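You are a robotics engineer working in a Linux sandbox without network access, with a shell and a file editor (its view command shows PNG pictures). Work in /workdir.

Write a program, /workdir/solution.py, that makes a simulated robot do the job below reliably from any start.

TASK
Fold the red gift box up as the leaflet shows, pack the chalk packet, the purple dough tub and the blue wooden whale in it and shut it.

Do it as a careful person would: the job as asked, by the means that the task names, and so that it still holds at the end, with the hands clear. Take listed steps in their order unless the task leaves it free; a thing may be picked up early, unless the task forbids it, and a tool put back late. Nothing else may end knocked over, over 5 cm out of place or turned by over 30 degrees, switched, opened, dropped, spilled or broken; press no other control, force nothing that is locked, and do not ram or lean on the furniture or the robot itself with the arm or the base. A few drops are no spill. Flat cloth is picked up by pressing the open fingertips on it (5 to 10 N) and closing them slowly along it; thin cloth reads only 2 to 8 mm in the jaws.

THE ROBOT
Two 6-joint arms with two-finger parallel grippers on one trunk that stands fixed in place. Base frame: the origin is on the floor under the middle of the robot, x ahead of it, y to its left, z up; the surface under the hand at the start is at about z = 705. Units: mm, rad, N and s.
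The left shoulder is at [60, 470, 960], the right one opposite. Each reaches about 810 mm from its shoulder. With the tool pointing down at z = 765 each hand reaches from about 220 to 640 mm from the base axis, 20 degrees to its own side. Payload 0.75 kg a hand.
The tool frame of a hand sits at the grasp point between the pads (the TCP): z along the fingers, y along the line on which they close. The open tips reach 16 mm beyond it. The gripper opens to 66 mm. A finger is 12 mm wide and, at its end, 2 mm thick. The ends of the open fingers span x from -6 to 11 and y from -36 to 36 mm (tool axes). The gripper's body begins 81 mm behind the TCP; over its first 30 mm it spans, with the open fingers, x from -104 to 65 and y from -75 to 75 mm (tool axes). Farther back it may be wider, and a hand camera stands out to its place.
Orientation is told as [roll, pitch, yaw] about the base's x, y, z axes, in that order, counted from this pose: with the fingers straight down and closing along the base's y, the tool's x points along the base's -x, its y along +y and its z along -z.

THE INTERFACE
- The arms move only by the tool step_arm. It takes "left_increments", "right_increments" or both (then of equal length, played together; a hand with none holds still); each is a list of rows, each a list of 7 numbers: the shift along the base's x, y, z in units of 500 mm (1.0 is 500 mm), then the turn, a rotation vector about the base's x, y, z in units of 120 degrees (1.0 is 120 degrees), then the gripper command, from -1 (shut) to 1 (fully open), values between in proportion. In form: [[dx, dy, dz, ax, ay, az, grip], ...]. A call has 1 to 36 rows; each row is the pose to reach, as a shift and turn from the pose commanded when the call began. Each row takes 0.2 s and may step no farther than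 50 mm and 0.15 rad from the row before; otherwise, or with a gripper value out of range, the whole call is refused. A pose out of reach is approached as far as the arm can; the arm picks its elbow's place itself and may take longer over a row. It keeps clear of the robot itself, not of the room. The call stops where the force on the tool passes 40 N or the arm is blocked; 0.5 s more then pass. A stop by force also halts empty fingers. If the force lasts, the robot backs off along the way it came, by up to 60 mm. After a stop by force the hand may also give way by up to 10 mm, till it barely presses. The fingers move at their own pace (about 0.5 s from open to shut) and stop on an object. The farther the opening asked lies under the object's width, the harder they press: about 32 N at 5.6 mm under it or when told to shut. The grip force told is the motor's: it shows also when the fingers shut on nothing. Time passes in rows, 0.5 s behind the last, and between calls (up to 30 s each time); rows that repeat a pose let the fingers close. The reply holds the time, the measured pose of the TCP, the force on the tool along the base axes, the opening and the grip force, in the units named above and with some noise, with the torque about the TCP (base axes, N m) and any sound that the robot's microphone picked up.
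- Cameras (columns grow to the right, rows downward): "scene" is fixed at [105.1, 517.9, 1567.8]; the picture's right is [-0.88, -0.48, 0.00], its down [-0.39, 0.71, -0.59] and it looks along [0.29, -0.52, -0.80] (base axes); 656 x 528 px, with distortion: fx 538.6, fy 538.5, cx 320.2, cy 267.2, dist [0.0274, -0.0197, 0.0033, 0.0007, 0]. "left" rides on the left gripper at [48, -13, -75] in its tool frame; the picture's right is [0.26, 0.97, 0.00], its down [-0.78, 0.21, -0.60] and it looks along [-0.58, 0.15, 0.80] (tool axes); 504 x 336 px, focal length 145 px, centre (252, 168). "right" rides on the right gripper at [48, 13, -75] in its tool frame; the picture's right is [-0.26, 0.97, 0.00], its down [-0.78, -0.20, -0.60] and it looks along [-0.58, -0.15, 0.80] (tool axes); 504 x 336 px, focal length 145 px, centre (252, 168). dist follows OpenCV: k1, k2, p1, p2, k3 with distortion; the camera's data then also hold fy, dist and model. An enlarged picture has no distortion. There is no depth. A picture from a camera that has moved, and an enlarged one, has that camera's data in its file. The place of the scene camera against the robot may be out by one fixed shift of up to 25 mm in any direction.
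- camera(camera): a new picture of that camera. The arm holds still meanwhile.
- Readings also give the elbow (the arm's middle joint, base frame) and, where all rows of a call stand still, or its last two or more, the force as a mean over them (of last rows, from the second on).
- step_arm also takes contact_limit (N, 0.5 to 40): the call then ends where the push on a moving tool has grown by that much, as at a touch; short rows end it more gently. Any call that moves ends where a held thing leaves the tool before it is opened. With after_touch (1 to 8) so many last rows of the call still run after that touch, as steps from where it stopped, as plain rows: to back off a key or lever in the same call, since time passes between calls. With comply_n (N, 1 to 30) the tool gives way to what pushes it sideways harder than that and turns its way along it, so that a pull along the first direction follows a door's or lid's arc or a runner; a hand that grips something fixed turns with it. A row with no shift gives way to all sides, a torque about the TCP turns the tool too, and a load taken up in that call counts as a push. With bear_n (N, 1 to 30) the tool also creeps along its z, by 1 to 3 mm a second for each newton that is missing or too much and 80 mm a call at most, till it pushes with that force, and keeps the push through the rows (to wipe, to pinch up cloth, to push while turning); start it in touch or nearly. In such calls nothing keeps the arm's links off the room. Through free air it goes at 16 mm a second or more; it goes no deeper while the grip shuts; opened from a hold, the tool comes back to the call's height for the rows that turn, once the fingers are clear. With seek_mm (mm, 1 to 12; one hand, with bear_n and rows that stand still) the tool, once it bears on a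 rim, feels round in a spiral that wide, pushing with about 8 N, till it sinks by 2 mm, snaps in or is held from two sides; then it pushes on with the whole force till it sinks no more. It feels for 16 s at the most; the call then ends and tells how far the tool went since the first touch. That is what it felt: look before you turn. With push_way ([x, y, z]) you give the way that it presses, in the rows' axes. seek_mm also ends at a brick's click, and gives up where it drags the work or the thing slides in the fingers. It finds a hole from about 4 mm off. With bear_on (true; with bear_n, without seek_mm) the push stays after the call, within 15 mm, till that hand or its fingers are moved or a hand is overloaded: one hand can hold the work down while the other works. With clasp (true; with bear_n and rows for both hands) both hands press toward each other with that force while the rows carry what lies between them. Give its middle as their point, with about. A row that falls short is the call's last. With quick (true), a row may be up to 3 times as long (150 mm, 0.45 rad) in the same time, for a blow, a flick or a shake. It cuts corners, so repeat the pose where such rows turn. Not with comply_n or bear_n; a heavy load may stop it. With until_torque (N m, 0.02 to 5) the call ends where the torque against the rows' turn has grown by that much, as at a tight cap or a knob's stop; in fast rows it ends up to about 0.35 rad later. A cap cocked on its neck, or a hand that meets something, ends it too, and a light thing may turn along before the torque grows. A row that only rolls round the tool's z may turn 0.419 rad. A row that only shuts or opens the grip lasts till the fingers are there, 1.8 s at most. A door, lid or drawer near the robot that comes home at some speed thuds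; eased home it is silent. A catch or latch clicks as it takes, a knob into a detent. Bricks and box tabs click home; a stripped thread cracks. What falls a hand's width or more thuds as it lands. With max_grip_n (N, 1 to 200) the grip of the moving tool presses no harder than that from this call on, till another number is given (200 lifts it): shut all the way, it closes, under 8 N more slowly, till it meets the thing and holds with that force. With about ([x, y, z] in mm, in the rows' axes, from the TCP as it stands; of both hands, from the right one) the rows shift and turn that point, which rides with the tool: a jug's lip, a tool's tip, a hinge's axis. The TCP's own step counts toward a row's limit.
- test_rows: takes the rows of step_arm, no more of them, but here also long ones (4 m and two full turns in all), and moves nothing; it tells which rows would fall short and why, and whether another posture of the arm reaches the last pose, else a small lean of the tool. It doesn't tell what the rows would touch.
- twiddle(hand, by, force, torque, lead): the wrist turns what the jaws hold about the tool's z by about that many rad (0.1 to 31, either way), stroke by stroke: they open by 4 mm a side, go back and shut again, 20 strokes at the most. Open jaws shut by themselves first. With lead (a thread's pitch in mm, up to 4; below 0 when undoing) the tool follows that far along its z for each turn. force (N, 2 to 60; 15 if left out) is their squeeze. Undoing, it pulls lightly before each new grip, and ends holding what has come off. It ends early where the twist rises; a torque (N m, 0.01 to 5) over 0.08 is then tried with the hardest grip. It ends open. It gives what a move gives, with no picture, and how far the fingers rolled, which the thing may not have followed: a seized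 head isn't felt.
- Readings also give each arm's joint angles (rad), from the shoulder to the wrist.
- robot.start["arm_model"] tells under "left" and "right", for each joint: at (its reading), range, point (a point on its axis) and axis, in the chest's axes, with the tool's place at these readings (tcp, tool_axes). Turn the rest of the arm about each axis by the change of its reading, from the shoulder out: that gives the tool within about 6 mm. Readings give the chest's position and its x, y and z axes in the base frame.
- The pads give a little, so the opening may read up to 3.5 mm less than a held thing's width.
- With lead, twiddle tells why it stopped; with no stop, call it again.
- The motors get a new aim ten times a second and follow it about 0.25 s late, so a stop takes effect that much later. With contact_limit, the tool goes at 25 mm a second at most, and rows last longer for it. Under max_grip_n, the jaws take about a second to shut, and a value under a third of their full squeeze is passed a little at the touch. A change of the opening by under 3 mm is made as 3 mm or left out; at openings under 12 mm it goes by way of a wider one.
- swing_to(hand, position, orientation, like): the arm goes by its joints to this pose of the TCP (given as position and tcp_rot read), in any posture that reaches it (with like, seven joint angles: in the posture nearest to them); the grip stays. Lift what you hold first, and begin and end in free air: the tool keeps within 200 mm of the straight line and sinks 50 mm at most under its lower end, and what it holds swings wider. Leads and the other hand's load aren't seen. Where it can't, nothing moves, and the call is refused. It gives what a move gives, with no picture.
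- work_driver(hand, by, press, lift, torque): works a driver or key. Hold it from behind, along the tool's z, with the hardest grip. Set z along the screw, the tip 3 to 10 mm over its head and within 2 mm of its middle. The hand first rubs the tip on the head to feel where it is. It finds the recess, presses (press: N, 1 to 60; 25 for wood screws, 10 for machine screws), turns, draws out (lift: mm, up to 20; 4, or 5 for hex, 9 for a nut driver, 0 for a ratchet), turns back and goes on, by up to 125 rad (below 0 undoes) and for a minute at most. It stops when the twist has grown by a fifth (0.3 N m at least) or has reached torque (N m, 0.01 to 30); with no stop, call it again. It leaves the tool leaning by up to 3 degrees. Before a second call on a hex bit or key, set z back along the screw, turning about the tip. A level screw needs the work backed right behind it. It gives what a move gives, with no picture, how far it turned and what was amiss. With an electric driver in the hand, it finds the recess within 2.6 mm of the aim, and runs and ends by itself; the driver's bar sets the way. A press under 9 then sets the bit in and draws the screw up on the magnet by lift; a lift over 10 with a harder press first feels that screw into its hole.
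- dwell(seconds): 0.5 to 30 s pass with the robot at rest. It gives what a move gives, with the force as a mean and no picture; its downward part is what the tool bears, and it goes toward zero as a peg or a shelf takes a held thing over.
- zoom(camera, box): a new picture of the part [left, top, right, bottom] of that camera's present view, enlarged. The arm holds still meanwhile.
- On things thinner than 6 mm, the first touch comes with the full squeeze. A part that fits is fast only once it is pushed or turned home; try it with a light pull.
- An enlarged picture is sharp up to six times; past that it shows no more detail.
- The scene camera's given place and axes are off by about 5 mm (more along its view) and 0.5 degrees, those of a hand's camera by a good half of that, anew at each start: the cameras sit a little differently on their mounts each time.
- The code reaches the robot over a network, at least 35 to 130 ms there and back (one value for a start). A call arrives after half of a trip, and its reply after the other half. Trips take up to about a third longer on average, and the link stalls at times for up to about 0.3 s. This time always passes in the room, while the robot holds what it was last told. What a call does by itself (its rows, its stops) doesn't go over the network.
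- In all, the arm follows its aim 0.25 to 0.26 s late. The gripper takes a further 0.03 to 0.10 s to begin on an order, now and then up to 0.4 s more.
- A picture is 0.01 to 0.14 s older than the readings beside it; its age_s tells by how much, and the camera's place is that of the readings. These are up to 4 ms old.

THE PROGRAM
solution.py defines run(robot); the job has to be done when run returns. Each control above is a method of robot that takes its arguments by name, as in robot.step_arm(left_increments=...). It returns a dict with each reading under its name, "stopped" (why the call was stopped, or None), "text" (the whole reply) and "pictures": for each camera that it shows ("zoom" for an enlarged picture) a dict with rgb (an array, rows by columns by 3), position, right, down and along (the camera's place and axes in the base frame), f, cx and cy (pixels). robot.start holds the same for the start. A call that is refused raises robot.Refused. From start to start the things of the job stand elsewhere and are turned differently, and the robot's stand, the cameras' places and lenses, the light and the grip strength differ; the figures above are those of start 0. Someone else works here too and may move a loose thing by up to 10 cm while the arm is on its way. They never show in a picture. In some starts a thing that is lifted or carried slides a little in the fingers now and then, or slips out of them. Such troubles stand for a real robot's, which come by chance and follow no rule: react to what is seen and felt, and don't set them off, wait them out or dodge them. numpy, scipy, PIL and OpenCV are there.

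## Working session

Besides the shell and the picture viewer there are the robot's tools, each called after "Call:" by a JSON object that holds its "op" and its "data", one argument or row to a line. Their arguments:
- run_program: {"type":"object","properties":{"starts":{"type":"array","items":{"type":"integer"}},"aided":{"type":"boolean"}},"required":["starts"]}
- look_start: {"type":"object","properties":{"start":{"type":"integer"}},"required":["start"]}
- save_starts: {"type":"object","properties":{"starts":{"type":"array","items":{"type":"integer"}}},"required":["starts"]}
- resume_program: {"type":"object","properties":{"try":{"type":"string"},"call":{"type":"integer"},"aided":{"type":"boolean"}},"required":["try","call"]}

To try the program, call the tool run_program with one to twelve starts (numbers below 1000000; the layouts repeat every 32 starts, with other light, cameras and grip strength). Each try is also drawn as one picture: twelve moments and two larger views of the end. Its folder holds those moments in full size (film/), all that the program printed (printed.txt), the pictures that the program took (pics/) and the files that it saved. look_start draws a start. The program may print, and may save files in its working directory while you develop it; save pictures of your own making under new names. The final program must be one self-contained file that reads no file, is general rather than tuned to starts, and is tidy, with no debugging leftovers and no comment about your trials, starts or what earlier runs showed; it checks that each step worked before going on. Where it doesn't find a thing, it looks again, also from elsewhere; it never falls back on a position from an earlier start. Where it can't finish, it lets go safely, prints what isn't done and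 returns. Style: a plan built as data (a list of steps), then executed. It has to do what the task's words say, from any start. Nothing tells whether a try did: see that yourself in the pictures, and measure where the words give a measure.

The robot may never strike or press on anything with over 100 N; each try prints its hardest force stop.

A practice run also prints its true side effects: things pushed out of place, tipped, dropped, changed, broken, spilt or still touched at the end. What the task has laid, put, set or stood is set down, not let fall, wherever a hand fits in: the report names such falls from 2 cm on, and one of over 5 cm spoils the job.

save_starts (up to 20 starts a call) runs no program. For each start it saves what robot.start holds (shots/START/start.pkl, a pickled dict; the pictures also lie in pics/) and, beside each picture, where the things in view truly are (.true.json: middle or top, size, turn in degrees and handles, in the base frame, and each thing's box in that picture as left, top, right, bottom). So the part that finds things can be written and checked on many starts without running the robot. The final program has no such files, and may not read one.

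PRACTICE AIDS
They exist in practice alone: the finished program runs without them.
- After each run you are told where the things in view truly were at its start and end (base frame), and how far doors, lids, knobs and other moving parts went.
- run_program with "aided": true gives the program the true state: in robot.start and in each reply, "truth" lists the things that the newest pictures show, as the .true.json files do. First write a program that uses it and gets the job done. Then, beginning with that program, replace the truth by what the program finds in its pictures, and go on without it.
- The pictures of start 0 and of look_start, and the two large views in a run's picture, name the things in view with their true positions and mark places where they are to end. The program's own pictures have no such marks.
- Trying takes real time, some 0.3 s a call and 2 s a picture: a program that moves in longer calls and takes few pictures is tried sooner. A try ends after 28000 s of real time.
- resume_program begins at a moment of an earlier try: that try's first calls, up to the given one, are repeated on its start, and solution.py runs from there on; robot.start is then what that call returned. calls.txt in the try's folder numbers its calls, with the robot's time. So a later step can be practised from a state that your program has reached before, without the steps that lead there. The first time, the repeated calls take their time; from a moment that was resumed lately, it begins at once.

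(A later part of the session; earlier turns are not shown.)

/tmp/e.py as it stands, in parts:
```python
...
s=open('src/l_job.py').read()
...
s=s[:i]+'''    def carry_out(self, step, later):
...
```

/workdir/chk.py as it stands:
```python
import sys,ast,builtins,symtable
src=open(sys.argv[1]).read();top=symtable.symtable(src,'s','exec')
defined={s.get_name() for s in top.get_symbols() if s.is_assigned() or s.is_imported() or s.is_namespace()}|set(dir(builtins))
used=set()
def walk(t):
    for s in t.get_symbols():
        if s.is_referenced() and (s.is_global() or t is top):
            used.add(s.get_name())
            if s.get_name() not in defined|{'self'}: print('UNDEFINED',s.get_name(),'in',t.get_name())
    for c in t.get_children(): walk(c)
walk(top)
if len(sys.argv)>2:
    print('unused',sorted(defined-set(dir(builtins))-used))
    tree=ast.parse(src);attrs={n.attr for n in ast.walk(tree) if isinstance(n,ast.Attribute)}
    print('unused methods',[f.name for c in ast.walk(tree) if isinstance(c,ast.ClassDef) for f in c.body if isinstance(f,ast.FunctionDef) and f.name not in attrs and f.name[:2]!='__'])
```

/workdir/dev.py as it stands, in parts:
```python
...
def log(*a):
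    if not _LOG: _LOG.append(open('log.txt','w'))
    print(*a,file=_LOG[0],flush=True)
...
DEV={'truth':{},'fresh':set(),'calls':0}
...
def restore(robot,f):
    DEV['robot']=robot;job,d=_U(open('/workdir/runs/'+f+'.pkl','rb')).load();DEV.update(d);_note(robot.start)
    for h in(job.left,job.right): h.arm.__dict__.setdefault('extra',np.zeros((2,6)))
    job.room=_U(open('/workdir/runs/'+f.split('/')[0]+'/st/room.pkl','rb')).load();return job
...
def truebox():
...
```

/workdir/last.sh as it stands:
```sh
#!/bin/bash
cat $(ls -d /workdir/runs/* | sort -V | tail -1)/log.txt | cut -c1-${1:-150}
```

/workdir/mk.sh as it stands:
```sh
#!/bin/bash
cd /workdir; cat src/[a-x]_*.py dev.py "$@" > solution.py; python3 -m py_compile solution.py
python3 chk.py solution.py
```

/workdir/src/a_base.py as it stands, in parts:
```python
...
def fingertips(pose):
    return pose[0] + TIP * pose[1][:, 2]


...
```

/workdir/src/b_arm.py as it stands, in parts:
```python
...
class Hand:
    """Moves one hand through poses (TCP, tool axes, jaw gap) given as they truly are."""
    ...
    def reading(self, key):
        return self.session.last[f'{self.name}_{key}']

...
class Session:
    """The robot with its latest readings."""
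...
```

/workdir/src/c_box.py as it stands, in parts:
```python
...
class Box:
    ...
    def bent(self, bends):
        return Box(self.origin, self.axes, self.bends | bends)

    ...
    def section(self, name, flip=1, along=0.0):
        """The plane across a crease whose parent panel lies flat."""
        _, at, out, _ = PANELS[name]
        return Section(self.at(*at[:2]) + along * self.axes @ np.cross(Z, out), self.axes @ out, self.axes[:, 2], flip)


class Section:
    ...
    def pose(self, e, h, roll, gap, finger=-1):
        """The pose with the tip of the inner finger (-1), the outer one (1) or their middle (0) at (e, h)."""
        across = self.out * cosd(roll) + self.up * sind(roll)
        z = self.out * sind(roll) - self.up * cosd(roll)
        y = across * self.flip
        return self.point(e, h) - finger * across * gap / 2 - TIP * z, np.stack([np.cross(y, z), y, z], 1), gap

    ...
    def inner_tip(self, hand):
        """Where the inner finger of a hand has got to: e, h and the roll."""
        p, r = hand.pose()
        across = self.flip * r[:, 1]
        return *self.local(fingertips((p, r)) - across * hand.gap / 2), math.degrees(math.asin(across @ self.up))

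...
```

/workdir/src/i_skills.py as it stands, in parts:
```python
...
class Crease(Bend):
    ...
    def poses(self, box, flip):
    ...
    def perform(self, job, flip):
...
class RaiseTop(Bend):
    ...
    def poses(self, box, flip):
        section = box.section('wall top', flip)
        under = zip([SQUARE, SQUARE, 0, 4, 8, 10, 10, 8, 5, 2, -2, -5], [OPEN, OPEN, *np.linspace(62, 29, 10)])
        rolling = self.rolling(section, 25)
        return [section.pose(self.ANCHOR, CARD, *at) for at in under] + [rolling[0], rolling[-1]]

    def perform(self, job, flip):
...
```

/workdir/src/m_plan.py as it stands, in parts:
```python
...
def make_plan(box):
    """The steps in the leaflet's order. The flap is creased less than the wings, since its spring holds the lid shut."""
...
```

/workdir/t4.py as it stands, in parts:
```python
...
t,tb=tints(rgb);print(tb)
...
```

Call:
{"op": "run_program", "data": {
  "starts": [13,8,18,10,2,31],
  "aided": true
}}

```text
start 13: the program ran to its end; ended at 3497 s after 1446 calls; force stops 4, the hardest at 58 N; side effects: none; picture: runs/146_start13/film.png
truly, at the start (base frame, mm): red gift box middle [520.0, 326.0, 706.0], turned 168.0 degrees; chalk packet middle [618.0, -125.0, 720.0], turned -88.0 degrees; red gift box inside top [520.0, 324.0, 708.0], turned 168.0 degrees; purple dough tub middle [531.0, -131.0, 725.0], turned -93.0 degrees; blue wooden whale middle [449.0, -111.0, 720.0], turned -101.0 degrees; red gift box right back ear middle [385.0, 250.0, 706.0], turned to 0.0 degrees (shut 90.0, open 0.0); red gift box right lid wing middle [374.0, 150.0, 706.0], turned to 0.0 degrees (shut 90.0, open 0.0); red gift box right side middle [405.0, 350.0, 706.0], turned to 0.0 degrees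 (shut 90.0, open 0.0); red gift box back wall middle [499.0, 226.0, 706.0], turned to -0.0 degrees (shut 90.0, open 0.0); red gift box lid middle [479.0, 131.0, 706.0], turned to -0.0 degrees (shut 90.0, open 0.0); red gift box lid flap middle [460.0, 41.0, 706.0], turned to 0.0 degrees (shut 90.0, open 0.0); tray of presents middle [532.0, -121.0, 712.0], turned -93.0 degrees; red gift box right front ear middle [426.0, 450.0, 706.0], turned to -0.0 degrees (shut 90.0, open 0.0); red gift box front wall middle [541.0, 426.0, 706.0], turned to -0.0 degrees (shut 90.0, open 0.0); red gift box left back ear middle [614.0, 203.0, 706.0], turned to 0.0 degrees (shut 90.0, open 0.0); red gift box left lid wing middle [583.0, 106.0, 706.0], turned to 0.0 degrees (shut 90.0, open 0.0)
truly, at the end (base frame, mm): red gift box middle [495.0, 116.0, 706.0], turned 5.0 degrees; chalk packet middle [461.0, 111.0, 718.0], turned -84.0 degrees; red gift box inside top [495.0, 118.0, 708.0], turned 5.0 degrees; purple dough tub middle [523.0, 152.0, 723.0], turned -57.0 degrees; blue wooden whale middle [528.0, 95.0, 718.0], turned -176.0 degrees; red gift box left back ear middle [426.0, 184.0, 732.0], turned to 89.4 degrees (shut 90.0, open 0.0)
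truly, parts that move: red gift box right back ear turns from 90 (shut) to 0 (open) degrees: 0 at the start, -61.5 to 158.7 on the way, 89.5 at the end; red gift box right lid wing turns from 90 (shut) to 0 (open) degrees: 0 at the start, 0 to 154.5 on the way, 91.9 at the end; red gift box right side turns from 90 (shut) to 0 (open) degrees: 0 at the start, 0 to 155.6 on the way, 89.6 at the end; red gift box back wall turns from 90 (shut) to 0 (open) degrees: -0 at the start, -0.7 to 90.5 on the way, 87.7 at the end; red gift box lid turns from 90 (shut) to 0 (open) degrees: -0 at the start, -0.3 to 94.3 on the way, 94.3 at the end; red gift box lid flap turns from 90 (shut) to 0 (open) degrees: 0 at the start, 0 to 124.7 on the way, 85.5 at the end; red gift box right front ear turns from 90 (shut) to 0 (open) degrees: -0 at the start, -61.6 to 126.3 on the way, 89.6 at the end; red gift box front wall turns from 90 (shut) to 0 (open) degrees: -0 at the start, -0.5 to 91.3 on the way, 89.4 at the end

start 8: the program ran to its end; ended at 2163 s after 944 calls; force stops 0; side effects: none; picture: runs/146_start8/film.png
truly, at the start (base frame, mm): red gift box middle [410.0, 224.0, 706.0], turned -16.0 degrees; chalk packet middle [524.0, -102.0, 720.0], turned -86.0 degrees; red gift box inside top [411.0, 226.0, 708.0], turned -16.0 degrees; purple dough tub middle [438.0, -111.0, 725.0], turned -91.0 degrees; blue wooden whale middle [355.0, -95.0, 720.0], turned -99.0 degrees; red gift box back wall middle [438.0, 322.0, 706.0], turned to -0.0 degrees (shut 90.0, open 0.0); red gift box right side middle [523.0, 192.0, 706.0], turned to 0.0 degrees (shut 90.0, open 0.0); red gift box right back ear middle [551.0, 290.0, 706.0], turned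 to 0.0 degrees (shut 90.0, open 0.0); red gift box front wall middle [383.0, 125.0, 706.0], turned to -0.0 degrees (shut 90.0, open 0.0); red gift box left side middle [298.0, 256.0, 706.0], turned to -0.0 degrees (shut 90.0, open 0.0); red gift box right front ear middle [495.0, 94.0, 706.0], turned to -0.0 degrees (shut 90.0, open 0.0); red gift box wall top middle [375.0, 98.0, 706.0], turned to -0.0 degrees (shut 90.0, open 0.0); red gift box left back ear middle [325.0, 353.0, 706.0], turned to 0.0 degrees (shut 90.0, open 0.0); tray of presents middle [438.0, -101.0, 712.0], turned -91.0 degrees; red gift box lid middle [464.0, 416.0, 706.0], turned to 0.0 degrees (shut 90.0, open 0.0); red gift box inner wall middle [367.0, 70.0, 706.0], turned to -0.0 degrees (shut 90.0, open 0.0)
truly, at the end (base frame, mm): red gift box middle [420.0, 187.0, 706.0], turned -18.0 degrees; chalk packet middle [383.0, 196.0, 718.0], turned -108.0 degrees; red gift box inside top [421.0, 189.0, 708.0], turned -18.0 degrees; purple dough tub middle [462.0, 214.0, 723.0], turned 11.0 degrees; blue wooden whale middle [444.0, 154.0, 718.0], turned 163.0 degrees; red gift box left back ear middle [383.0, 276.0, 732.0], turned to 89.5 degrees (shut 90.0, open 0.0); red gift box back wall middle [444.0, 261.0, 732.0], turned to 87.7 degrees (shut 90.0, open 0.0); glockenspiel mallet middle [562.0, -370.0, 713.0], turned -90.0 degrees; sponge middle [585.0, -585.0, 721.0]; red gift box left lid wing middle [339.0, 218.0, 735.0], turned to 90.7 degrees (shut 90.0, open 0.0); red gift box left side middle [333.0, 215.0, 732.0], turned to 90.7 degrees (shut 90.0, open 0.0); red gift box lid middle [422.0, 194.0, 754.0], turned to 94.9 degrees (shut 90.0, open 0.0); red gift box right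 back ear middle [503.0, 238.0, 732.0], turned to 89.5 degrees (shut 90.0, open 0.0); dial middle [585.0, -760.0, 753.0], turned to 0.0 degrees (shut 0.0, open 355.0)
truly, parts that move: red gift box back wall turns from 90 (shut) to 0 (open) degrees: -0 at the start, -0.5 to 90.5 on the way, 87.7 at the end; red gift box right side turns from 90 (shut) to 0 (open) degrees: 0 at the start, 0 to 146 on the way, 89.7 at the end; red gift box right back ear turns from 90 (shut) to 0 (open) degrees: 0 at the start, -27.5 to 152.5 on the way, 89.5 at the end; red gift box front wall turns from 90 (shut) to 0 (open) degrees: -0 at the start, -0.2 to 93.8 on the way, 89.5 at the end; red gift box left side turns from 90 (shut) to 0 (open) degrees: -0 at the start, -0 to 151.6 on the way, 90.7 at the end; red gift box right front ear turns from 90 (shut) to 0 (open) degrees: -0 at the start, -27.5 to 132.2 on the way, 89.6 at the end; red gift box wall top turns from 90 (shut) to 0 (open) degrees: -0 at the start, -0.1 to 110.9 on the way, 93.1 at the end; red gift box left back ear turns from 90 (shut) to 0 (open) degrees: 0 at the start, -41.4 to 149.8 on the way, 89.5 at the end

start 18: the program ran to its end; ended at 253 s after 144 calls; force stops 0; side effects: none; picture: runs/146_start18/film.png
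truly, at the start (base frame, mm): red gift box middle [308.0, 161.0, 706.0], turned -148.0 degrees; chalk packet middle [402.0, -308.0, 720.0], turned -103.0 degrees; red gift box inside top [309.0, 159.0, 708.0], turned -148.0 degrees; purple dough tub middle [317.0, -291.0, 725.0], turned -108.0 degrees; blue wooden whale middle [242.0, -250.0, 720.0], turned -116.0 degrees; red gift box back wall middle [361.0, 74.0, 706.0], turned to -0.0 degrees (shut 90.0, open 0.0); tray of presents middle [320.0, -281.0, 712.0], turned -108.0 degrees; red gift box right back ear middle [261.0, 13.0, 706.0], turned to 0.0 degrees (shut 90.0, open 0.0); red gift box lid middle [412.0, -9.0, 706.0], turned to 0.0 degrees (shut 90.0, open 0.0); red gift box left back ear middle [461.0, 136.0, 706.0], turned to 0.0 degrees (shut 90.0, open 0.0); red gift box right side middle [208.0, 100.0, 706.0], turned to 0.0 degrees (shut 90.0, open 0.0); red gift box right lid wing middle [323.0, -67.0, 706.0], turned to 0.0 degrees (shut 90.0, open 0.0); red gift box left side middle [408.0, 222.0, 706.0], turned to 0.0 degrees (shut 90.0, open 0.0); red gift box left lid wing middle [505.0, 44.0, 706.0], turned to 0.0 degrees (shut 90.0, open 0.0); red gift box front wall middle [254.0, 248.0, 706.0], turned to -0.0 degrees (shut 90.0, open 0.0); red gift box lid flap middle [461.0, -88.0, 706.0], turned to 0.0 degrees (shut 90.0, open 0.0)
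truly, at the end (base frame, mm): red gift box middle [305.0, 164.0, 706.0], turned -150.0 degrees; chalk packet middle [402.0, -308.0, 720.0], turned -103.0 degrees; red gift box inside top [306.0, 163.0, 708.0], turned -150.0 degrees; purple dough tub middle [317.0, -291.0, 725.0], turned -108.0 degrees; blue wooden whale middle [242.0, -250.0, 720.0], turned -116.0 degrees; glockenspiel mallet middle [462.0, -520.0, 713.0], turned -90.0 degrees; red gift box left front ear middle [346.0, 306.0, 728.0], turned to 0.4 degrees (shut 90.0, open 0.0); toy glockenspiel middle [550.0, -520.0, 718.0], turned -90.0 degrees; tray of presents middle [320.0, -281.0, 712.0], turned -108.0 degrees; red gift box inner wall middle [225.0, 302.0, 707.0], turned to -0.0 degrees (shut 90.0, open 0.0); red gift box wall top middle [240.0, 278.0, 707.0], turned to -0.0 degrees (shut 90.0, open 0.0); sponge middle [485.0, -735.0, 721.0]; green hexagon block middle [558.0, -349.0, 724.0], turned -39.0 degrees; red gift box front wall middle [254.0, 253.0, 707.0], turned to 0.3 degrees (shut 90.0, open 0.0); red gift box left side middle [397.0, 217.0, 728.0], turned to 55.2 degrees (shut 90.0, open 0.0); yellow triangle block middle [585.0, -293.0, 724.0], turned -56.0 degrees
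truly, parts that move: red gift box back wall turns from 90 (shut) to 0 (open) degrees: -0 at the start, -0 to 0.1 on the way, 0 at the end; red gift box right back ear turns from 90 (shut) to 0 (open) degrees: 0 at the start, 0 to 0.1 on the way, 0.1 at the end; red gift box lid turns from 90 (shut) to 0 (open) degrees: 0 at the start, -0.1 to 0 on the way, -0 at the end; red gift box left back ear turns from 90 (shut) to 0 (open) degrees: 0 at the start, 0 to 0.1 on the way, 0 at the end; red gift box right side turns from 90 (shut) to 0 (open) degrees: 0 at the start, 0 to 0.1 on the way, 0.1 at the end; red gift box right lid wing turns from 90 (shut) to 0 (open) degrees: 0 at the start, 0 to 0 on the way, -0 at the end; red gift box left side turns from 90 (shut) to 0 (open) degrees: 0 at the start, 0 to 106.2 on the way, 55.2 at the end; red gift box left lid wing turns from 90 (shut) to 0 (open) degrees: 0 at the start, 0 to 0.1 on the way, 0.1 at the end

start 10: the program ran to its end; ended at 2333 s after 1024 calls; force stops 2, the hardest at 42 N; side effects: none; picture: runs/146_start10/film.png
truly, at the start (base frame, mm): red gift box middle [314.0, 355.0, 706.0], turned -158.0 degrees; chalk packet middle [242.0, -60.0, 720.0], turned 103.0 degrees; red gift box inside top [315.0, 353.0, 708.0], turned -158.0 degrees; purple dough tub middle [326.0, -38.0, 725.0], turned 98.0 degrees; blue wooden whale middle [411.0, -42.0, 720.0], turned 90.0 degrees; tray of presents middle [327.0, -48.0, 712.0], turned 98.0 degrees; red gift box right lid wing middle [292.0, 127.0, 706.0], turned to 0.0 degrees (shut 90.0, open 0.0); red gift box lid flap middle [424.0, 85.0, 706.0], turned to 0.0 degrees (shut 90.0, open 0.0); red gift box lid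 middle [389.0, 170.0, 706.0], turned to 0.0 degrees (shut 90.0, open 0.0); red gift box right back ear middle [244.0, 216.0, 706.0], turned to 0.0 degrees (shut 90.0, open 0.0); gift box leaflet middle [616.0, 423.0, 838.0], turned -81.0 degrees; red gift box left front ear middle [384.0, 494.0, 706.0], turned to -0.0 degrees (shut 90.0, open 0.0); red gift box left side middle [422.0, 399.0, 706.0], turned to 0.0 degrees (shut 90.0, open 0.0); red gift box back wall middle [352.0, 260.0, 706.0], turned to -0.0 degrees (shut 90.0, open 0.0); red gift box front wall middle [275.0, 450.0, 706.0], turned to -0.0 degrees (shut 90.0, open 0.0); blue stacking ring middle [535.0, 80.0, 714.0], turned -90.0 degrees
truly, at the end (base frame, mm): red gift box middle [375.0, 212.0, 706.0], turned -19.0 degrees; red gift box inside top [375.0, 214.0, 708.0], turned -19.0 degrees; sponge middle [485.0, -535.0, 721.0]; red gift box left back ear middle [339.0, 302.0, 732.0], turned to 89.7 degrees (shut 90.0, open 0.0); dial middle [485.0, -710.0, 753.0], turned to 0.0 degrees (shut 0.0, open 355.0); glockenspiel mallet middle [462.0, -320.0, 713.0], turned -90.0 degrees; red gift box back wall middle [400.0, 286.0, 732.0], turned to 87.7 degrees (shut 90.0, open 0.0); gift box leaflet middle [617.0, 423.0, 838.0], turned -81.0 degrees; kitchen timer middle [485.0, -710.0, 722.0], turned -100.0 degrees; red gift box left lid wing middle [295.0, 244.0, 735.0], turned to 94.6 degrees (shut 90.0, open 0.0); red gift box left side middle [288.0, 241.0, 732.0], turned to 90.8 degrees (shut 90.0, open 0.0); red gift box lid middle [377.0, 219.0, 754.0], turned to 94.7 degrees (shut 90.0, open 0.0); red gift box right back ear middle [458.0, 262.0, 732.0], turned to 89.5 degrees (shut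 90.0, open 0.0); toy glockenspiel middle [550.0, -320.0, 718.0], turned -90.0 degrees
truly, parts that move: red gift box right lid wing turns from 90 (shut) to 0 (open) degrees: 0 at the start, 0 to 161.3 on the way, 96.4 at the end; red gift box lid flap turns from 90 (shut) to 0 (open) degrees: 0 at the start, 0 to 128.8 on the way, 85 at the end; red gift box lid turns from 90 (shut) to 0 (open) degrees: 0 at the start, -0.3 to 94.7 on the way, 94.7 at the end; red gift box right back ear turns from 90 (shut) to 0 (open) degrees: 0 at the start, -28.9 to 149.2 on the way, 89.5 at the end; red gift box left front ear turns from 90 (shut) to 0 (open) degrees: -0 at the start, -72.6 to 135.7 on the way, 89.6 at the end; red gift box left side turns from 90 (shut) to 0 (open) degrees: 0 at the start, 0 to 160.4 on the way, 90.8 at the end; red gift box back wall turns from 90 (shut) to 0 (open) degrees: -0 at the start, -0.8 to 90.5 on the way, 87.7 at the end; red gift box front wall turns from 90 (shut) to 0 (open) degrees: -0 at the start, -0.3 to 90.5 on the way, 89.5 at the end

start 2: the program ran to its end; ended at 644 s after 334 calls; force stops 3, the hardest at 41 N; side effects: none; picture: runs/146_start2/film.png
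truly, at the start (base frame, mm): red gift box middle [489.0, 360.0, 706.0], turned 161.0 degrees; chalk packet middle [572.0, -105.0, 720.0], turned -92.0 degrees; red gift box inside top [488.0, 358.0, 708.0], turned 161.0 degrees; purple dough tub middle [486.0, -104.0, 725.0], turned -97.0 degrees; blue wooden whale middle [405.0, -79.0, 720.0], turned -105.0 degrees; red gift box right lid wing middle [323.0, 202.0, 706.0], turned to 0.0 degrees (shut 90.0, open 0.0); red gift box lid middle [425.0, 171.0, 706.0], turned to -0.0 degrees (shut 90.0, open 0.0); red gift box right back ear middle [345.0, 301.0, 706.0], turned to 0.0 degrees (shut 90.0, open 0.0); red gift box back wall middle [456.0, 263.0, 706.0], turned to -0.0 degrees (shut 90.0, open 0.0); tray of presents middle [487.0, -94.0, 712.0], turned -97.0 degrees; red gift box lid flap middle [395.0, 84.0, 706.0], turned to 0.0 degrees (shut 90.0, open 0.0); red gift box right side middle [378.0, 398.0, 706.0], turned to 0.0 degrees (shut 90.0, open 0.0); red gift box left lid wing middle [525.0, 134.0, 706.0], turned to 0.0 degrees (shut 90.0, open 0.0); red gift box left back ear middle [567.0, 226.0, 706.0], turned to 0.0 degrees (shut 90.0, open 0.0); red gift box left side middle [600.0, 323.0, 706.0], turned to 0.0 degrees (shut 90.0, open 0.0); red gift box right front ear middle [411.0, 495.0, 706.0], turned to -0.0 degrees (shut 90.0, open 0.0)
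truly, at the end (base frame, mm): red gift box middle [-202.0, 587.0, 53.0], turned 93.0 degrees; chalk packet middle [572.0, -105.0, 720.0], turned -92.0 degrees; red gift box inside top [-200.0, 587.0, 52.0], turned 93.0 degrees; purple dough tub middle [486.0, -104.0, 725.0], turned -97.0 degrees; blue wooden whale middle [405.0, -79.0, 720.0], turned -105.0 degrees; glockenspiel mallet middle [612.0, -370.0, 713.0], turned -90.0 degrees; sponge middle [635.0, -585.0, 721.0]
truly, parts that move: red gift box right lid wing turns from 90 (shut) to 0 (open) degrees: 0 at the start, 0 to 0.3 on the way, 0.3 at the end; red gift box lid turns from 90 (shut) to 0 (open) degrees: -0 at the start, -0.1 to -0 on the way, -0 at the end; red gift box right back ear turns from 90 (shut) to 0 (open) degrees: 0 at the start, -68.8 to 0.2 on the way, -38.4 at the end; red gift box back wall turns from 90 (shut) to 0 (open) degrees: -0 at the start, -2.9 to 0.1 on the way, -1.3 at the end; red gift box lid flap turns from 90 (shut) to 0 (open) degrees: 0 at the start, 0 to 0 on the way, 0 at the end; red gift box right side turns from 90 (shut) to 0 (open) degrees: 0 at the start, 0 to 159.4 on the way, 89.6 at the end; red gift box left lid wing turns from 90 (shut) to 0 (open) degrees: 0 at the start, 0 to 0.1 on the way, 0.1 at the end; red gift box left back ear turns from 90 (shut) to 0 (open) degrees: 0 at the start, -27.9 to 0.3 on the way, -11.6 at the end

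start 31: the program ran to its end; ended at 736 s after 373 calls; force stops 2, the hardest at 44 N; side effects: none; picture: runs/146_start31/film.png
truly, at the start (base frame, mm): red gift box middle [483.0, 209.0, 706.0], turned 161.0 degrees; chalk packet middle [576.0, -220.0, 720.0], turned -85.0 degrees; red gift box inside top [483.0, 207.0, 708.0], turned 161.0 degrees; purple dough tub middle [490.0, -230.0, 725.0], turned -90.0 degrees; blue wooden whale middle [407.0, -215.0, 720.0], turned -98.0 degrees; red gift box right back ear middle [340.0, 150.0, 706.0], turned to 0.0 degrees (shut 90.0, open 0.0); red gift box right side middle [372.0, 247.0, 706.0], turned to 0.0 degrees (shut 90.0, open 0.0); red gift box back wall middle [450.0, 112.0, 706.0], turned to -0.0 degrees (shut 90.0, open 0.0); red gift box right lid wing middle [317.0, 51.0, 706.0], turned to 0.0 degrees (shut 90.0, open 0.0); red gift box lid middle [419.0, 20.0, 706.0], turned to -0.0 degrees (shut 90.0, open 0.0); red gift box right front ear middle [405.0, 344.0, 706.0], turned to -0.0 degrees (shut 90.0, open 0.0); red gift box front wall middle [516.0, 306.0, 706.0], turned to -0.0 degrees (shut 90.0, open 0.0); red gift box lid flap middle [389.0, -67.0, 706.0], turned to 0.0 degrees (shut 90.0, open 0.0); red gift box left back ear middle [561.0, 75.0, 706.0], turned to 0.0 degrees (shut 90.0, open 0.0); red gift box wall top middle [525.0, 333.0, 706.0], turned to -0.0 degrees (shut 90.0, open 0.0); red gift box left side middle [594.0, 171.0, 706.0], turned to 0.0 degrees (shut 90.0, open 0.0)
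truly, at the end (base frame, mm): red gift box middle [472.0, 294.0, 707.0], turned 177.0 degrees; chalk packet middle [576.0, -220.0, 720.0], turned -85.0 degrees; red gift box inside top [472.0, 293.0, 708.0], turned 177.0 degrees; purple dough tub middle [490.0, -230.0, 725.0], turned -90.0 degrees; blue wooden whale middle [407.0, -215.0, 720.0], turned -98.0 degrees; red gift box right front ear middle [408.0, 377.0, 736.0], turned to 77.9 degrees (shut 90.0, open 0.0); red gift box inner wall middle [479.0, 454.0, 707.0], turned to -0.0 degrees (shut 90.0, open 0.0); red gift box wall top middle [478.0, 425.0, 707.0], turned to -0.0 degrees (shut 90.0, open 0.0); red gift box front wall middle [477.0, 397.0, 707.0], turned to 0.0 degrees (shut 90.0, open 0.0); red gift box right side middle [376.0, 299.0, 732.0], turned to 80.6 degrees (shut 90.0, open 0.0); red gift box left front ear middle [592.0, 391.0, 717.0], turned to -1.9 degrees (shut 90.0, open 0.0); glockenspiel mallet middle [612.0, -470.0, 713.0], turned -90.0 degrees; red gift box right back ear middle [357.0, 202.0, 729.0], turned to -29.7 degrees (shut 90.0, open 0.0)
truly, parts that move: red gift box right back ear turns from 90 (shut) to 0 (open) degrees: 0 at the start, -71.6 to 0.3 on the way, -29.7 at the end; red gift box right side turns from 90 (shut) to 0 (open) degrees: 0 at the start, 0 to 158.7 on the way, 80.6 at the end; red gift box back wall turns from 90 (shut) to 0 (open) degrees: -0 at the start, -0.9 to 0.7 on the way, 0 at the end; red gift box right lid wing turns from 90 (shut) to 0 (open) degrees: 0 at the start, 0 to 0.2 on the way, 0.2 at the end; red gift box lid turns from 90 (shut) to 0 (open) degrees: -0 at the start, -0.3 to 0.3 on the way, -0 at the end; red gift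 box right front ear turns from 90 (shut) to 0 (open) degrees: -0 at the start, -71.6 to 142.3 on the way, 77.9 at the end; red gift box front wall turns from 90 (shut) to 0 (open) degrees: -0 at the start, -0 to 1.1 on the way, 0 at the end; red gift box lid flap turns from 90 (shut) to 0 (open) degrees: 0 at the start, 0 to 0 on the way, 0 at the end
```

```bash
cd /workdir; ./brief.sh 146_start18 | cut -c1-900; ./brief.sh 146_start2 | cut -c1-900;  ./brief.sh 146_start31 | cut -c1-900
```

```text
#### 146_start18
0@71 ls: |e-0.1 {off e-7 0.98} 3/4 -2/4 |e-0.2 ~ {off e-1 0.98} 24/25 20/25 {ROOM there is no place where the hands can do it} {MISHAP 112 there is no place where the hands can do it} . |e-0.2 49/55 . {ROOM there is no place where the hands can do it} {MISHAP 131 there is no place where the hands can do it} 50/55 {ROOM there is no place where the hands can do it} {MISHAP 134 there is no place where the hands can do it} 49/55 {ROOM there is no place where the hands can do it} {MISHAP 137 there is no place where the hands can do it} 49/55 {ROOM there is no place where the hands can do it} {MISHAP 140 there is no place where the hands can do it} 49/55 {FAILED there is no place where the hands can do it} {ls=55 @305,164,706 y-150 t0}
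#### 146_start2
0@70 ls: >467,488,161 . |e1.0 {off e-5 1.00} 25/26 22/26 |e0.9 {off e-6 1.00} 38/42 . |e0.6 88/88
1@140 rs: |e0.9 ~ {off e-11 1.00} 25/27 . |e0.9 81/84 |e0.8 96/95
2@194 lfe: |e1.4 82/71
3@212 rfe: |e2.4 [218 row 2 41 N] {MISHAP 218 the hand met something on its way down} 2/-30 |e2.4 [227 row 5 40 N] {MISHAP 227 the hand met something on its way down} 2/-30 |e2.3 [236 row 5 40 N] {MISHAP 236 the hand met something on its way down} 2/-30 |e2.3 ~ [257 ['heard: thud, thud']] REJS0.00 TILT REJS0.00 TILT REJS0.00 TILT 72/? TILT REJS0.04 TILT
4@272 lbe: >472,616,1 REJl0.00 TILT REJS0.00 TILT {ROOM the box is not where it was} {MISHAP 275 the box is not where it was} REJS0.09 TILT REJS0.18 TILT -9/? TILT >460,453,194 {ROOM the robot refused a move (it found no way there; nothing moved)} {MISHAP 285 the robot refused a move (it found no way there; nothing moved)} REJS0.00 TILT REJS0.14 TILT REJS0.00 TILT REJS0.00 TILT {MISHAP 297 the box is not to be seen} REJS0.00 TILT REJS0.15 TILT REJS0.00 TILT REJS0.00 TILT {MISHAP 309 the box is not to be seen} REJS0.00 TILT REJS0.13 TILT REJS0.00 TILT REJS0.00 TILT {MISHAP 321 the box is not to be seen} REJS0.00 TILT REJS0.14 TILT REJS0.00 TILT REJS0.00 TILT {FAILED the box is not to be seen} {@-202,587,53 y93 t178}
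#### 146_start31
0@71 ls: >474,565,160 . |e0.5 {off e-5 0.98} 35/27 23/27 |e1.0 78/82 |e1.2 94/93
1@135 rs: |e1.0 ~ {off e-12 1.00} 26/28 . |e0.9 {off e-13 0.73} 84/83 |e0.8 95/95
2@191 lfe: >472,561,158 18/-35 |e1.4 REJS0.71 114/-2 REJS0.51
3@229 rfe: >467,302,182 REJS0.72 3/-40 |e1.5 [252 row 5 40 N] {MISHAP 252 the hand met something on its way down} REJS0.70 3/-32 |e1.6 [264 row 6 44 N] {MISHAP 264 the hand met something on its way down} REJS0.72 4/-32 |e1.7 ~ 78/78
4@289 lbe: |e1.1 8/-2 0/-2 |e1.0 8/-2 -1/-2 |e1.0 9/-2 0/-2 |e1.1 7/-2 1/-2 {FAILED it has not worked in several tries} {lbe=-2 llw=1 ls=25 rbe=-30 rfe=78 rs=81 @472,294,707 y177 t0}
```

```bash
cd /workdir; for s in 13 8 10; do ./brief.sh 146_start$s | cut -c1-420; done
```

```text
#### 146_start13
0@71 ls: >489,513,168 . |e0.8 {off e-7 0.98} 1/1 . |e0.7 {off e-2 1.00} 16/15 . |e0.8 {off e1 1.00} 28/33 30/33 |e0.7 {miss 4} {off e-11 0.92} 84/84 |e1.1 ~ 90/89
1@180 rs: >507,493,350 . |e0.7 {off e-7 0.95} 1/1 . |e0.6 {off e-3 0.98} 20/21 16/21 |e0.7 {off e-12 0.99} 33/35 . |e1.0 [263 row 32 40 N] {off e-8 0.97} 49/52 . |e1.1 [283 row 11 40 N] 50/52 . |e1.2 93/93
2@308 lfe: >518,500,3 . |e1.9 ~ 79/78
3@336 rfe: |e1.4 REJS0.19 68/-10 42/-10 |e1.6 71/69
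4@378 lbe: >503,454,348 . |e1.7 78/79
5@409 rbe: |e1.4 68/71
6@427 iw: |e1.6 ~ {off e-3 1.00} 19/17 |e1.6 {off e-3 1.00} 28/28 |e1.4 {off e-4 0.99} 55/53
7@482 wt: |e2.4 {pk 48,67 g5 r16} {off e-1 0.93} wt=22/23 |e2.4 {pk 74,40 g4 r17} {off e-5 1.00} wt=37/38 |e2.4 {pk 70,48 g4 r19} {off e-2 1.00} wt=42/46 |e0.8 [549 row 14 40 N] {pk 88,29 g3 r19} {off e-4 0.99} wt=43/50,iw=55/48 |e0.8 {pk 105,40 g4 r47} {off e-5 0.99} wt=47/55,iw=55/46
8@576 fw: |e1.6 {off e1 1.00} 21/18 |e1.6 {off e-0 0.92} 36/34 |e1.6 49/48
9@630 ls: |e1.9 89/88
10@648 rs: |e0.7 76/73 |e0.8 76/73 |e1.0 76/73 |e1.1 76/73 |e1.3 76/73 |e1.5 76/73 |e1.6 76/73 |e1.7 76/73 |e1.6 76/73
11@790 rtfwo: >491,356,164 wt=45/51 >477,356,164 wt=45/51 |e0.7 {miss 5} [836 row 20 58 N] {told 2 0.92 fw=52 iw=49 lbe=76 lfe=82 ls=83 rbe=69 rfe=77 rs=77 wt=53 @470,330,707 y162 t0} fw=54/?,wt=64/53,iw=68/49 |e0.7 {miss 6} ~ [869 ['heard: click, click']] . |e0.6 wt=85/91,iw=95/89
12@886 llw: >599,615,507 . |e1.1 44/0 14/0 |e1.1 43/1 15/1 |e1.1 45/0 19/0 |e1.1 {off e-11 0.99} 28/31 31/31 |e1.1 96/95
13@991 rlw: |e0.6 ~ 28/34 . >564,446,392 . |e1.1 96/92
14@1042 lf: |e1.4 ~ {off e-9 0.99} 25/30 |e1.5 68/69
15@1075 lbe: |e2.6 81/80 |e2.5 86/86
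16@1111 rbe: |e2.0 97/95
17@1128 bw: >561,282,153 . >506,296,168 . |e0.6 [1168 ['the left wrist leant on something, up to 5 N']] [1169 ['the left wrist leant on something, up to 5 N']] [1170 ['the left wrist leant on something, up to 5 N']] 44/44
18@1182 ptcp: >562,321,438 . |e1.3 f right lean 35 roll -8 f . |e1.3 f left lean -18 roll 0 f .
19@1266 ptpdt: |e1.3 f right lean 35 roll 0 f . |e1.3 f left lean 18 roll -0 f .
20@1333 ptbww: |e1.2 f right lean -18 roll 0 f . |e1.2 f left lean 18 roll 0 f .
21@1398 stl: >503,111,363 . |e0.9 {told 0 0.98 bw=88 fw=89 iw=90 lbe=89 lfe=90 llw=94 ls=90 l=94 lf=86 rfe=90 wt=89 @495,116,706 y5 t0} {inspect 1445 0.98 0.85 0.80 0.31 0.17 0.39 0.46 True bw=88 fw=89 iw=90 lbe=89 lfe=90 llw=94 ls=90 l=94 lf=86 rfe=90 wt=89 @495,116,706 y5 t0}
1445 end {bw=88 fw=89 iw=90 lbe=89 lfe=90 llw=94 ls=90 l=94 lf=86 rfe=90 wt=89 @495,116,706 y5 t0}
#### 146_start8
0@71 rs: |e1.1 {off e-4 0.99} 12/11 . |e1.1 {off e-7 1.00} 24/24 23/24 |e0.9 {off e-9 1.00} 37/39 . |e1.0 {off e-13 0.98} 84/84 |e1.1 ~ 87/87
1@168 ls: >450,470,-18 . |e1.2 ~ {off e-11 0.98} 22/26 . |e1.1 51/55 . |e1.1 ~ 90/90
2@231 rfe: |e1.2 82/72
3@249 lfe: |e2.3 ~ 78/79
4@264 rbe: >443,486,-20 . |e1.9 75/75
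5@291 lbe: |e2.4 79/79
6@305 iw: |e1.8 ~ {off e-4 1.00} 20/18 |e1.8 {off e-4 1.00} 35/32
7@341 wt: |e3.1 {pk 66,44 g5 r15} {off e-5 0.95} wt=37/32 |e3.1 {pk 94,24 g3 r20} {off e-7 1.00} wt=53/49 |e3.1 {pk 96,25 g3 r23} {off e-7 1.00} wt=56/52 |e0.8 {pk 111,34 g3 r47} {off e-9 1.00} wt=62/61
8@411 fw: |e2.0 {off e1 0.98} 22/16 |e2.0 {off e-7 0.98} 48/48
9@451 rs:
10@451 ls:
11@451 rtfwo: >415,377,163 wt=45/56 |e0.7 {miss 6} {told 0 0.98 fw=90 iw=104 lbe=77 lfe=90 ls=90 rbe=73 rfe=90 rs=90 wt=70 @410,371,706 y163 t0} fw=93/90,wt=81/70,iw=95/104 |e1.0 [513 ['heard: click, click']] . |e0.9 wt=85/95,iw=95/84
12@531 rlw: >529,613,507 . |e1.1 ~ 28/34 . |e1.1 97/96
13@580 llw: |e1.1 ~ {off e-11 0.99} 29/30 32/30 |e1.1 92/91
14@615 lf: |e1.9 ~ {off e-13 1.00} 31/32 |e1.8 70/70
15@647 rbe: |e2.7 91/91
16@662 lbe: |e2.3 90/90
17@676 bw: >415,372,162 . |e0.6 [704 ['the left wrist leant on something, up to 4 N']] [705 ['the left wrist leant on something, up to 4 N']] [706 ['the left wrist leant on something, up to 4 N']] 45/45
18@718 ptcp: >476,258,431 . |e1.5 f right lean 18 roll 0 f . |e1.5 f left lean 0 roll 0 f .
19@799 ptpdt: |e1.5 f right lean 18 roll 0 f . |e1.5 f left lean 0 roll 0 f .
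20@864 ptbww: |e1.5 f left lean 35 roll 0 f .
21@896 stl: >417,177,342 . |e1.2 {told 0 0.99 bw=88 fw=90 iw=86 lbe=90 lfe=90 llw=91 ls=91 l=95 lf=85 rfe=90 wt=93 @420,187,706 y-18 t0} {inspect 943 0.99 0.85 0.82 0.19 0.25 0.53 0.51 True bw=88 fw=90 iw=86 lbe=90 lfe=90 llw=91 ls=91 l=95 lf=85 rfe=90 wt=93 @420,187,706 y-18 t0}
943 end {bw=88 fw=90 iw=86 lbe=90 lfe=90 llw=91 ls=91 l=95 lf=85 rfe=90 wt=93 @420,187,706 y-18 t0}
#### 146_start10
0@66 ls: >343,378,-158 . |e0.8 {off e-6 0.98} 31/27 24/27 |e0.6 ~ {off e-9 1.00} 78/82 >346,571,159 . |e1.0 96/96
1@144 rs: >376,609,159 . >388,389,175 . >366,608,506 . |e-0.0 ~ {off e-10 1.00} REJS0.70 12/26 . |e0.3 REJS0.67 53/54 . |e0.9 REJS0.67 87/88 .
2@249 lfe: >341,380,191 -1/-32 |e1.3 REJl0.59 -32/-32 75/74
3@277 rfe: >376,406,178 . >377,406,178 . |e1.2 79/78
4@317 lbe: |e0.8 69/69
5@333 rbe: |e0.7 81/81
6@349 iw: |e1.6 {off e-3 1.00} 14/17 |e1.5 {off e-4 1.00} 31/31 |e1.5 {off e-1 1.00} 39/40
7@401 wt: |e2.6 {pk 55,56 g5 r16} {off e-5 0.98} wt=26/27 |e2.5 [427 row 15 42 N] {pk 83,30 g2 r20} {off e-2 0.96} wt=54/54 |e2.4 {pk 117,15 g20 r15} ~ {off e-11 0.98} wt=59/61 |e2.5 {miss 4} {pk 106,15 g2 r25} {off e-5 0.60} wt=50/60,iw=40/29 |e0.8 {pk 111,29 g2 r47} {off e-5 0.98} wt=60/63
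8@489 fw: |e2.7 {off e-1 0.95} 27/24 |e1.9 {off e-10 0.97} 33/30 |e2.0 48/47
9@542 ls:
10@542 rs:
11@542 rtfwo: >298,351,-179 iw=37/31 |e0.5 [576 row 28 41 N ['heard: click, click']] . |e0.5 wt=85/93,iw=95/86
12@593 llw: >341,391,-180 . |e1.1 44/2 9/2 |e1.1 ~ {off e-10 1.00} 25/32 28/32 |e0.9 96/95
13@658 rlw: >356,435,194 . |e1.1 33/33 . |e1.1 98/97
14@702 lf: |e1.7 {off e-14 1.00} 32/33 |e2.0 70/71
15@732 lbe: |e2.1 96/94
16@746 rbe: |e3.4 90/89
17@760 bw: >327,382,179 . |e0.6 [786 ['the left wrist leant on something, up to 7 N']] [787 ['the left wrist leant on something, up to 8 N']] [788 ['the left wrist leant on something, up to 8 N']] 46/44
18@800 ptcp: >381,205,343 . |e2.4 f right lean 18 roll 8 f . |e2.4 f left lean 0 roll 0 f .
19@876 ptpdt: |e2.7 f left lean -18 roll 0 f .
20@909 ptbww: |e2.6 f right lean 0 roll 0 {MISHAP 924 the hand has missed the blue wooden whale} . |e2.6 f right lean 0 roll 0 f . |e2.5 f left lean 0 roll 0 f .
21@995 stl: |e0.8 {told 0 0.92 fw=90 iw=87 lbe=90 lfe=90 llw=95 ls=91 l=95 lf=85 rfe=90 wt=93 @375,212,706 y-19 t0} {inspect 1023 0.92 0.83 0.79 0.78 0.80 0.29 0.18 True fw=90 iw=87 lbe=90 lfe=90 llw=95 ls=91 l=95 lf=85 rfe=90 wt=93 @375,212,706 y-19 t0}
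1023 end {fw=90 iw=87 lbe=90 lfe=90 llw=95 ls=91 l=95 lf=85 rfe=90 wt=93 @375,212,706 y-19 t0}
```

```bash
cd /workdir; cat x_ct.py; sed -n '/mark 140/,/mark 212/p' runs/146_start2/log.txt | cut -c1-170; sed -n '172,196p' runs/146_start2/calls.txt | cut -c1-120
```

```text
def ctrace(j,name):
    base=Session.call
    def call(s,nm,**kw):
        r=base(s,nm,**kw)
        if nm=='step_arm':
            h=j.left
            if fingertips(h.pose())[2]>705+40: return r
            T=DEV['truth'];tb=truebox();sec=tb.section(name,DEV.get('flip',1))
            log('   ',DEV['calls'],'in %.1f %.1f r%.0f'%sec.inner_tip(h),'gap %.1f/%.0f sq %.0f'%(h.gap,(kw['left_increments'][-1][6]+1)*33,h.squeeze),'F',np.round(h.reading('ft_force')),'%.0f'%T[name]['now'],'@%.0f,%.0f t%d'%(*tb.origin[:2],T['box']['tilt']),'STOP'*bool(r['stopped']))
        return r
    Session.call=call
_bear0=bear
def bear(hand,poses,force,**o):
    n=DEV.get('split') or len(poses)
    for i in range(0,len(poses),n):
        st=_bear0(hand,poses[i:i+n],force,**o)
        if st: return st
== mark 140 1 fold the right side t274
 try 1 ease 0.9 0.0 60.0
  l 143 0.99  470,465/163 [-5  5 -1] 
  call 151 step_arm row 3 the held thing left the tool; C=M 
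  off e-11 1.00
  S 160 0.99  475,467/162 [-4  8 -2] rs=25/27 rfe=1/0 rbe=0/0 
  S 163 1.00  474,465/162 [-5  6 -2] 
 try 1 ease 0.9 25.0 160.0
  l 166 1.00  474,464/162 [-5  5 -2] 
  S 180 0.96  479,465/162 [-4  7 -1] rs=81/84 rfe=4/1 rbe=1/-0 
 try 1 ease 0.8 81.0 160.0
  l 183 0.97  479,463/162 [-4  5 -1] 
  S 194 0.90  483,464/162 [-4  7 -1] rs=96/95 rfe=3/-39 rbe=3/-39 
== mark 194 2 fold the left front ear t438
 try 1 ease 1.4
  l 197 0.99  484,465/162 [-3  9  1] rfe=3/-39 rbe=3/-39 
  S 212 0.86  483,461/162 [-7  7 -2] rfe=-0/-38 rbe=2/-39 ls=72/71 lfe=82/71 
== mark 212 3 fold the right front ear t466
172 327.7 s step_arm
173 340.3 s step_arm
174 342.3 s step_arm
175 372.8 s dwell
176 375.6 s step_arm
177 376.8 s step_arm
178 378.9 s swing_to
179 380.0 s dwell
180 380.0 s zoom
181 382.7 s swing_to
182 383.7 s dwell
183 383.7 s camera
184 385.8 s step_arm
185 386.8 s step_arm
186 387.8 s step_arm
187 389.9 s step_arm
188 400.9 s step_arm
189 431.4 s dwell
190 434.2 s step_arm
191 435.4 s step_arm
192 437.5 s swing_to
193 438.6 s dwell
194 438.6 s zoom
195 440.5 s swing_to
196 441.6 s dwell
```

```bash
cd /workdir; cat > r.py <<'E'
def run(robot):
    j=restore(robot,'146_start2/st/194');DEV['calls']=180
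    j.box=j.box.bent({'right side':84,'right front ear':0,'right back ear':0})
    plan=make_plan(DEV['box0']);s=plan[1]
    base=Session.call
    def call(s_,nm,**kw):
        r=base(s_,nm,**kw)
        if nm in('step_arm','dwell'):
            h=j.left
            if fingertips(h.pose())[2]>705+80: return r
            T=DEV['truth'];tb=truebox();sec=tb.section('right side',1)
            log('   ',DEV['calls'],nm[:2],'in %.1f %.1f r%.0f'%sec.inner_tip(h),'gap %.1f sq %.0f'%(h.gap,h.squeeze),'F',np.round(h.reading('ft_force')),'%.0f %.0f'%(T['right side']['now'],T['right front ear']['now']),'@%.0f,%.0f t%d'%(*tb.origin[:2],T['box']['tilt']))
        return r
    Session.call=call
    p0=Hand.play
    def play(h,poses,push=0.0,**o):
        if h.goal[0][2]>705+45 or np.ndim(push) or o.get('free'): return p0(h,poses,push,**o)
        for i in range(0,len(poses),2):
            st=p0(h,poses[i:i+2],push,**o)
            if st: return st
    Hand.play=play
    s.perform(j,1)
E
./mk.sh r.py
```

```text
(no output)
```

Call:
{"op": "resume_program", "data": {
  "try": "146_start2",
  "call": 180,
  "aided": true
}}

```text
start 2: the program ran to its end; ended at 448 s after 30 calls; force stops 0; side effects: none; picture: runs/147_start2/film.png
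truly, at the start (base frame, mm): red gift box middle [489.0, 360.0, 706.0], turned 161.0 degrees; chalk packet middle [572.0, -105.0, 720.0], turned -92.0 degrees; red gift box inside top [488.0, 358.0, 708.0], turned 161.0 degrees; purple dough tub middle [486.0, -104.0, 725.0], turned -97.0 degrees; blue wooden whale middle [405.0, -79.0, 720.0], turned -105.0 degrees; red gift box right lid wing middle [323.0, 202.0, 706.0], turned to 0.0 degrees (shut 90.0, open 0.0); red gift box lid middle [425.0, 171.0, 706.0], turned to -0.0 degrees (shut 90.0, open 0.0); red gift box right back ear middle [345.0, 301.0, 706.0], turned to 0.0 degrees (shut 90.0, open 0.0); red gift box back wall middle [456.0, 263.0, 706.0], turned to -0.0 degrees (shut 90.0, open 0.0); tray of presents middle [487.0, -94.0, 712.0], turned -97.0 degrees; red gift box lid flap middle [395.0, 84.0, 706.0], turned to 0.0 degrees (shut 90.0, open 0.0); red gift box right side middle [378.0, 398.0, 706.0], turned to 0.0 degrees (shut 90.0, open 0.0); red gift box left lid wing middle [525.0, 134.0, 706.0], turned to 0.0 degrees (shut 90.0, open 0.0); red gift box left back ear middle [567.0, 226.0, 706.0], turned to 0.0 degrees (shut 90.0, open 0.0); red gift box left side middle [600.0, 323.0, 706.0], turned to 0.0 degrees (shut 90.0, open 0.0); red gift box right front ear middle [411.0, 495.0, 706.0], turned to -0.0 degrees (shut 90.0, open 0.0)
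truly, at the end (base frame, mm): red gift box middle [494.0, 456.0, 706.0], turned 162.0 degrees; chalk packet middle [572.0, -105.0, 720.0], turned -92.0 degrees; red gift box inside top [493.0, 454.0, 708.0], turned 162.0 degrees; purple dough tub middle [486.0, -104.0, 725.0], turned -97.0 degrees; blue wooden whale middle [405.0, -79.0, 720.0], turned -105.0 degrees; red gift box right side middle [409.0, 483.0, 732.0], turned to 95.4 degrees (shut 90.0, open 0.0); red gift box right front ear middle [419.0, 579.0, 734.0], turned to -41.8 degrees (shut 90.0, open 0.0); red gift box right back ear middle [362.0, 399.0, 734.0], turned to -41.7 degrees (shut 90.0, open 0.0); red gift box front wall middle [525.0, 553.0, 707.0], turned to 0.1 degrees (shut 90.0, open 0.0); red gift box back wall middle [462.0, 358.0, 706.0], turned to 0.0 degrees (shut 90.0, open 0.0); red gift box wall top middle [534.0, 580.0, 707.0], turned to -0.0 degrees (shut 90.0, open 0.0); red gift box left side middle [582.0, 427.0, 732.0], turned to 87.1 degrees (shut 90.0, open 0.0); red gift box inner wall middle [542.0, 607.0, 707.0], turned to -0.0 degrees (shut 90.0, open 0.0); red gift box left back ear middle [557.0, 329.0, 732.0], turned to -11.7 degrees (shut 90.0, open 0.0); red gift box left front ear middle [619.0, 522.0, 732.0], turned to -11.7 degrees (shut 90.0, open 0.0); red gift box right lid wing middle [330.0, 295.0, 707.0], turned to 0.2 degrees (shut 90.0, open 0.0)
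truly, parts that move: red gift box right lid wing turns from 90 (shut) to 0 (open) degrees: 0 at the start, 0 to 0.3 on the way, 0.2 at the end; red gift box lid turns from 90 (shut) to 0 (open) degrees: -0 at the start, -0.1 to -0 on the way, -0 at the end; red gift box right back ear turns from 90 (shut) to 0 (open) degrees: 0 at the start, -73.4 to 0.2 on the way, -41.7 at the end; red gift box back wall turns from 90 (shut) to 0 (open) degrees: -0 at the start, -0 to 0.1 on the way, 0 at the end; red gift box lid flap turns from 90 (shut) to 0 (open) degrees: 0 at the start, 0 to 0 on the way, 0 at the end; red gift box right side turns from 90 (shut) to 0 (open) degrees: 0 at the start, 0 to 159.3 on the way, 95.4 at the end; red gift box left lid wing turns from 90 (shut) to 0 (open) degrees: 0 at the start, 0 to 0.1 on the way, 0.1 at the end; red gift box left back ear turns from 90 (shut) to 0 (open) degrees: 0 at the start, -27.9 to 0.3 on the way, -11.7 at the end
```

```bash
cd /workdir; ./last.sh
```

```text
  l 183 0.98  479,463/162 [-4  6 -1] 
    184 st in -30.0 8.5 r-1 gap 65.9 sq 0 F [-1.  0.  2.] 84 1 @483,458 t0
    185 st in -34.4 10.4 r-1 gap 65.9 sq 0 F [ 0. -0. -0.] 84 1 @483,458 t0
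    186 st in -33.0 9.7 r-2 gap 65.9 sq 0 F [ 2. -1. -2.] 84 1 @483,458 t0
    187 st in -31.0 2.9 r-2 gap 65.6 sq 0 F [-4. -1. 17.] 84 1 @484,458 t0
    188 st in -31.2 3.0 r-2 gap 61.0 sq 0 F [-6.  2. 24.] 84 1 @484,458 t0
    189 st in -31.1 3.1 r-2 gap 51.0 sq 0 F [-4.  0. 22.] 84 1 @484,458 t0
    190 st in -31.5 3.3 r-2 gap 41.0 sq 0 F [-4.  1. 22.] 84 1 @484,458 t0
    191 st in -31.2 2.8 r-1 gap 37.5 sq 9 F [-5.  1. 21.] 91 1 @484,458 t0
    192 st in -31.2 3.3 r1 gap 37.5 sq 8 F [-4.  0. 21.] 94 1 @484,458 t0
    193 st in -31.1 3.3 r9 gap 34.8 sq 8 F [-3. -1. 22.] 116 1 @484,458 t0
    194 st in -31.2 3.6 r16 gap 30.2 sq 5 F [-2.  0. 20.] 133 0 @484,458 t0
    195 st in -30.9 4.2 r22 gap 27.5 sq 5 F [-1. -1. 22.] 135 -2 @484,458 t0
    196 st in -31.1 4.5 r29 gap 25.1 sq 9 F [-3. -0. 24.] 138 -5 @484,458 t0
    197 st in -31.3 4.7 r36 gap 23.0 sq 7 F [-4.  0. 24.] 140 -10 @484,458 t0
    198 st in -28.7 5.1 r45 gap 19.2 sq 8 F [-5.  1. 22.] 143 -17 @484,458 t0
    199 st in -26.8 5.2 r48 gap 16.2 sq 8 F [-8.  1. 22.] 146 -25 @484,458 t0
    200 st in -26.7 5.3 r48 gap 15.4 sq 9 F [-8.  1. 20.] 147 -29 @484,458 t0
    201 st in -26.4 5.3 r48 gap 14.9 sq 9 F [-8.  1. 22.] 148 -34 @484,458 t0
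    202 dw in -25.0 5.7 r48 gap 9.2 sq 10 F [-5.  1. 19.] 159 -73 @486,458 t0
  call 203 step_arm row 2 the held thing left the tool; C=M 
    203 st in -17.7 15.6 r48 gap 7.0 sq 1 F [-1.  1.  3.] 139 -42 @491,456 t0
    204 st in -19.2 13.3 r45 gap 10.3 sq 1 F [ 3. -0. -0.] 138 -42 @491,456 t0
    205 st in -16.7 12.2 r41 gap 25.4 sq 0 F [ 2.  0. -1.] 113 -42 @493,456 t0
    206 st in -16.1 12.5 r37 gap 41.3 sq 0 F [ 3. -0. -2.] 95 -42 @494,456 t0
    207 st in -15.5 12.1 r33 gap 58.3 sq 0 F [ 2. -0. -2.] 95 -42 @494,456 t0
    208 st in -19.0 9.8 r32 gap 65.9 sq 0 F [ 2. -0. -2.] 95 -42 @494,456 t0
    209 st in -20.8 51.6 r32 gap 65.9 sq 0 F [ 2. -0. -1.] 95 -42 @494,456 t0
```

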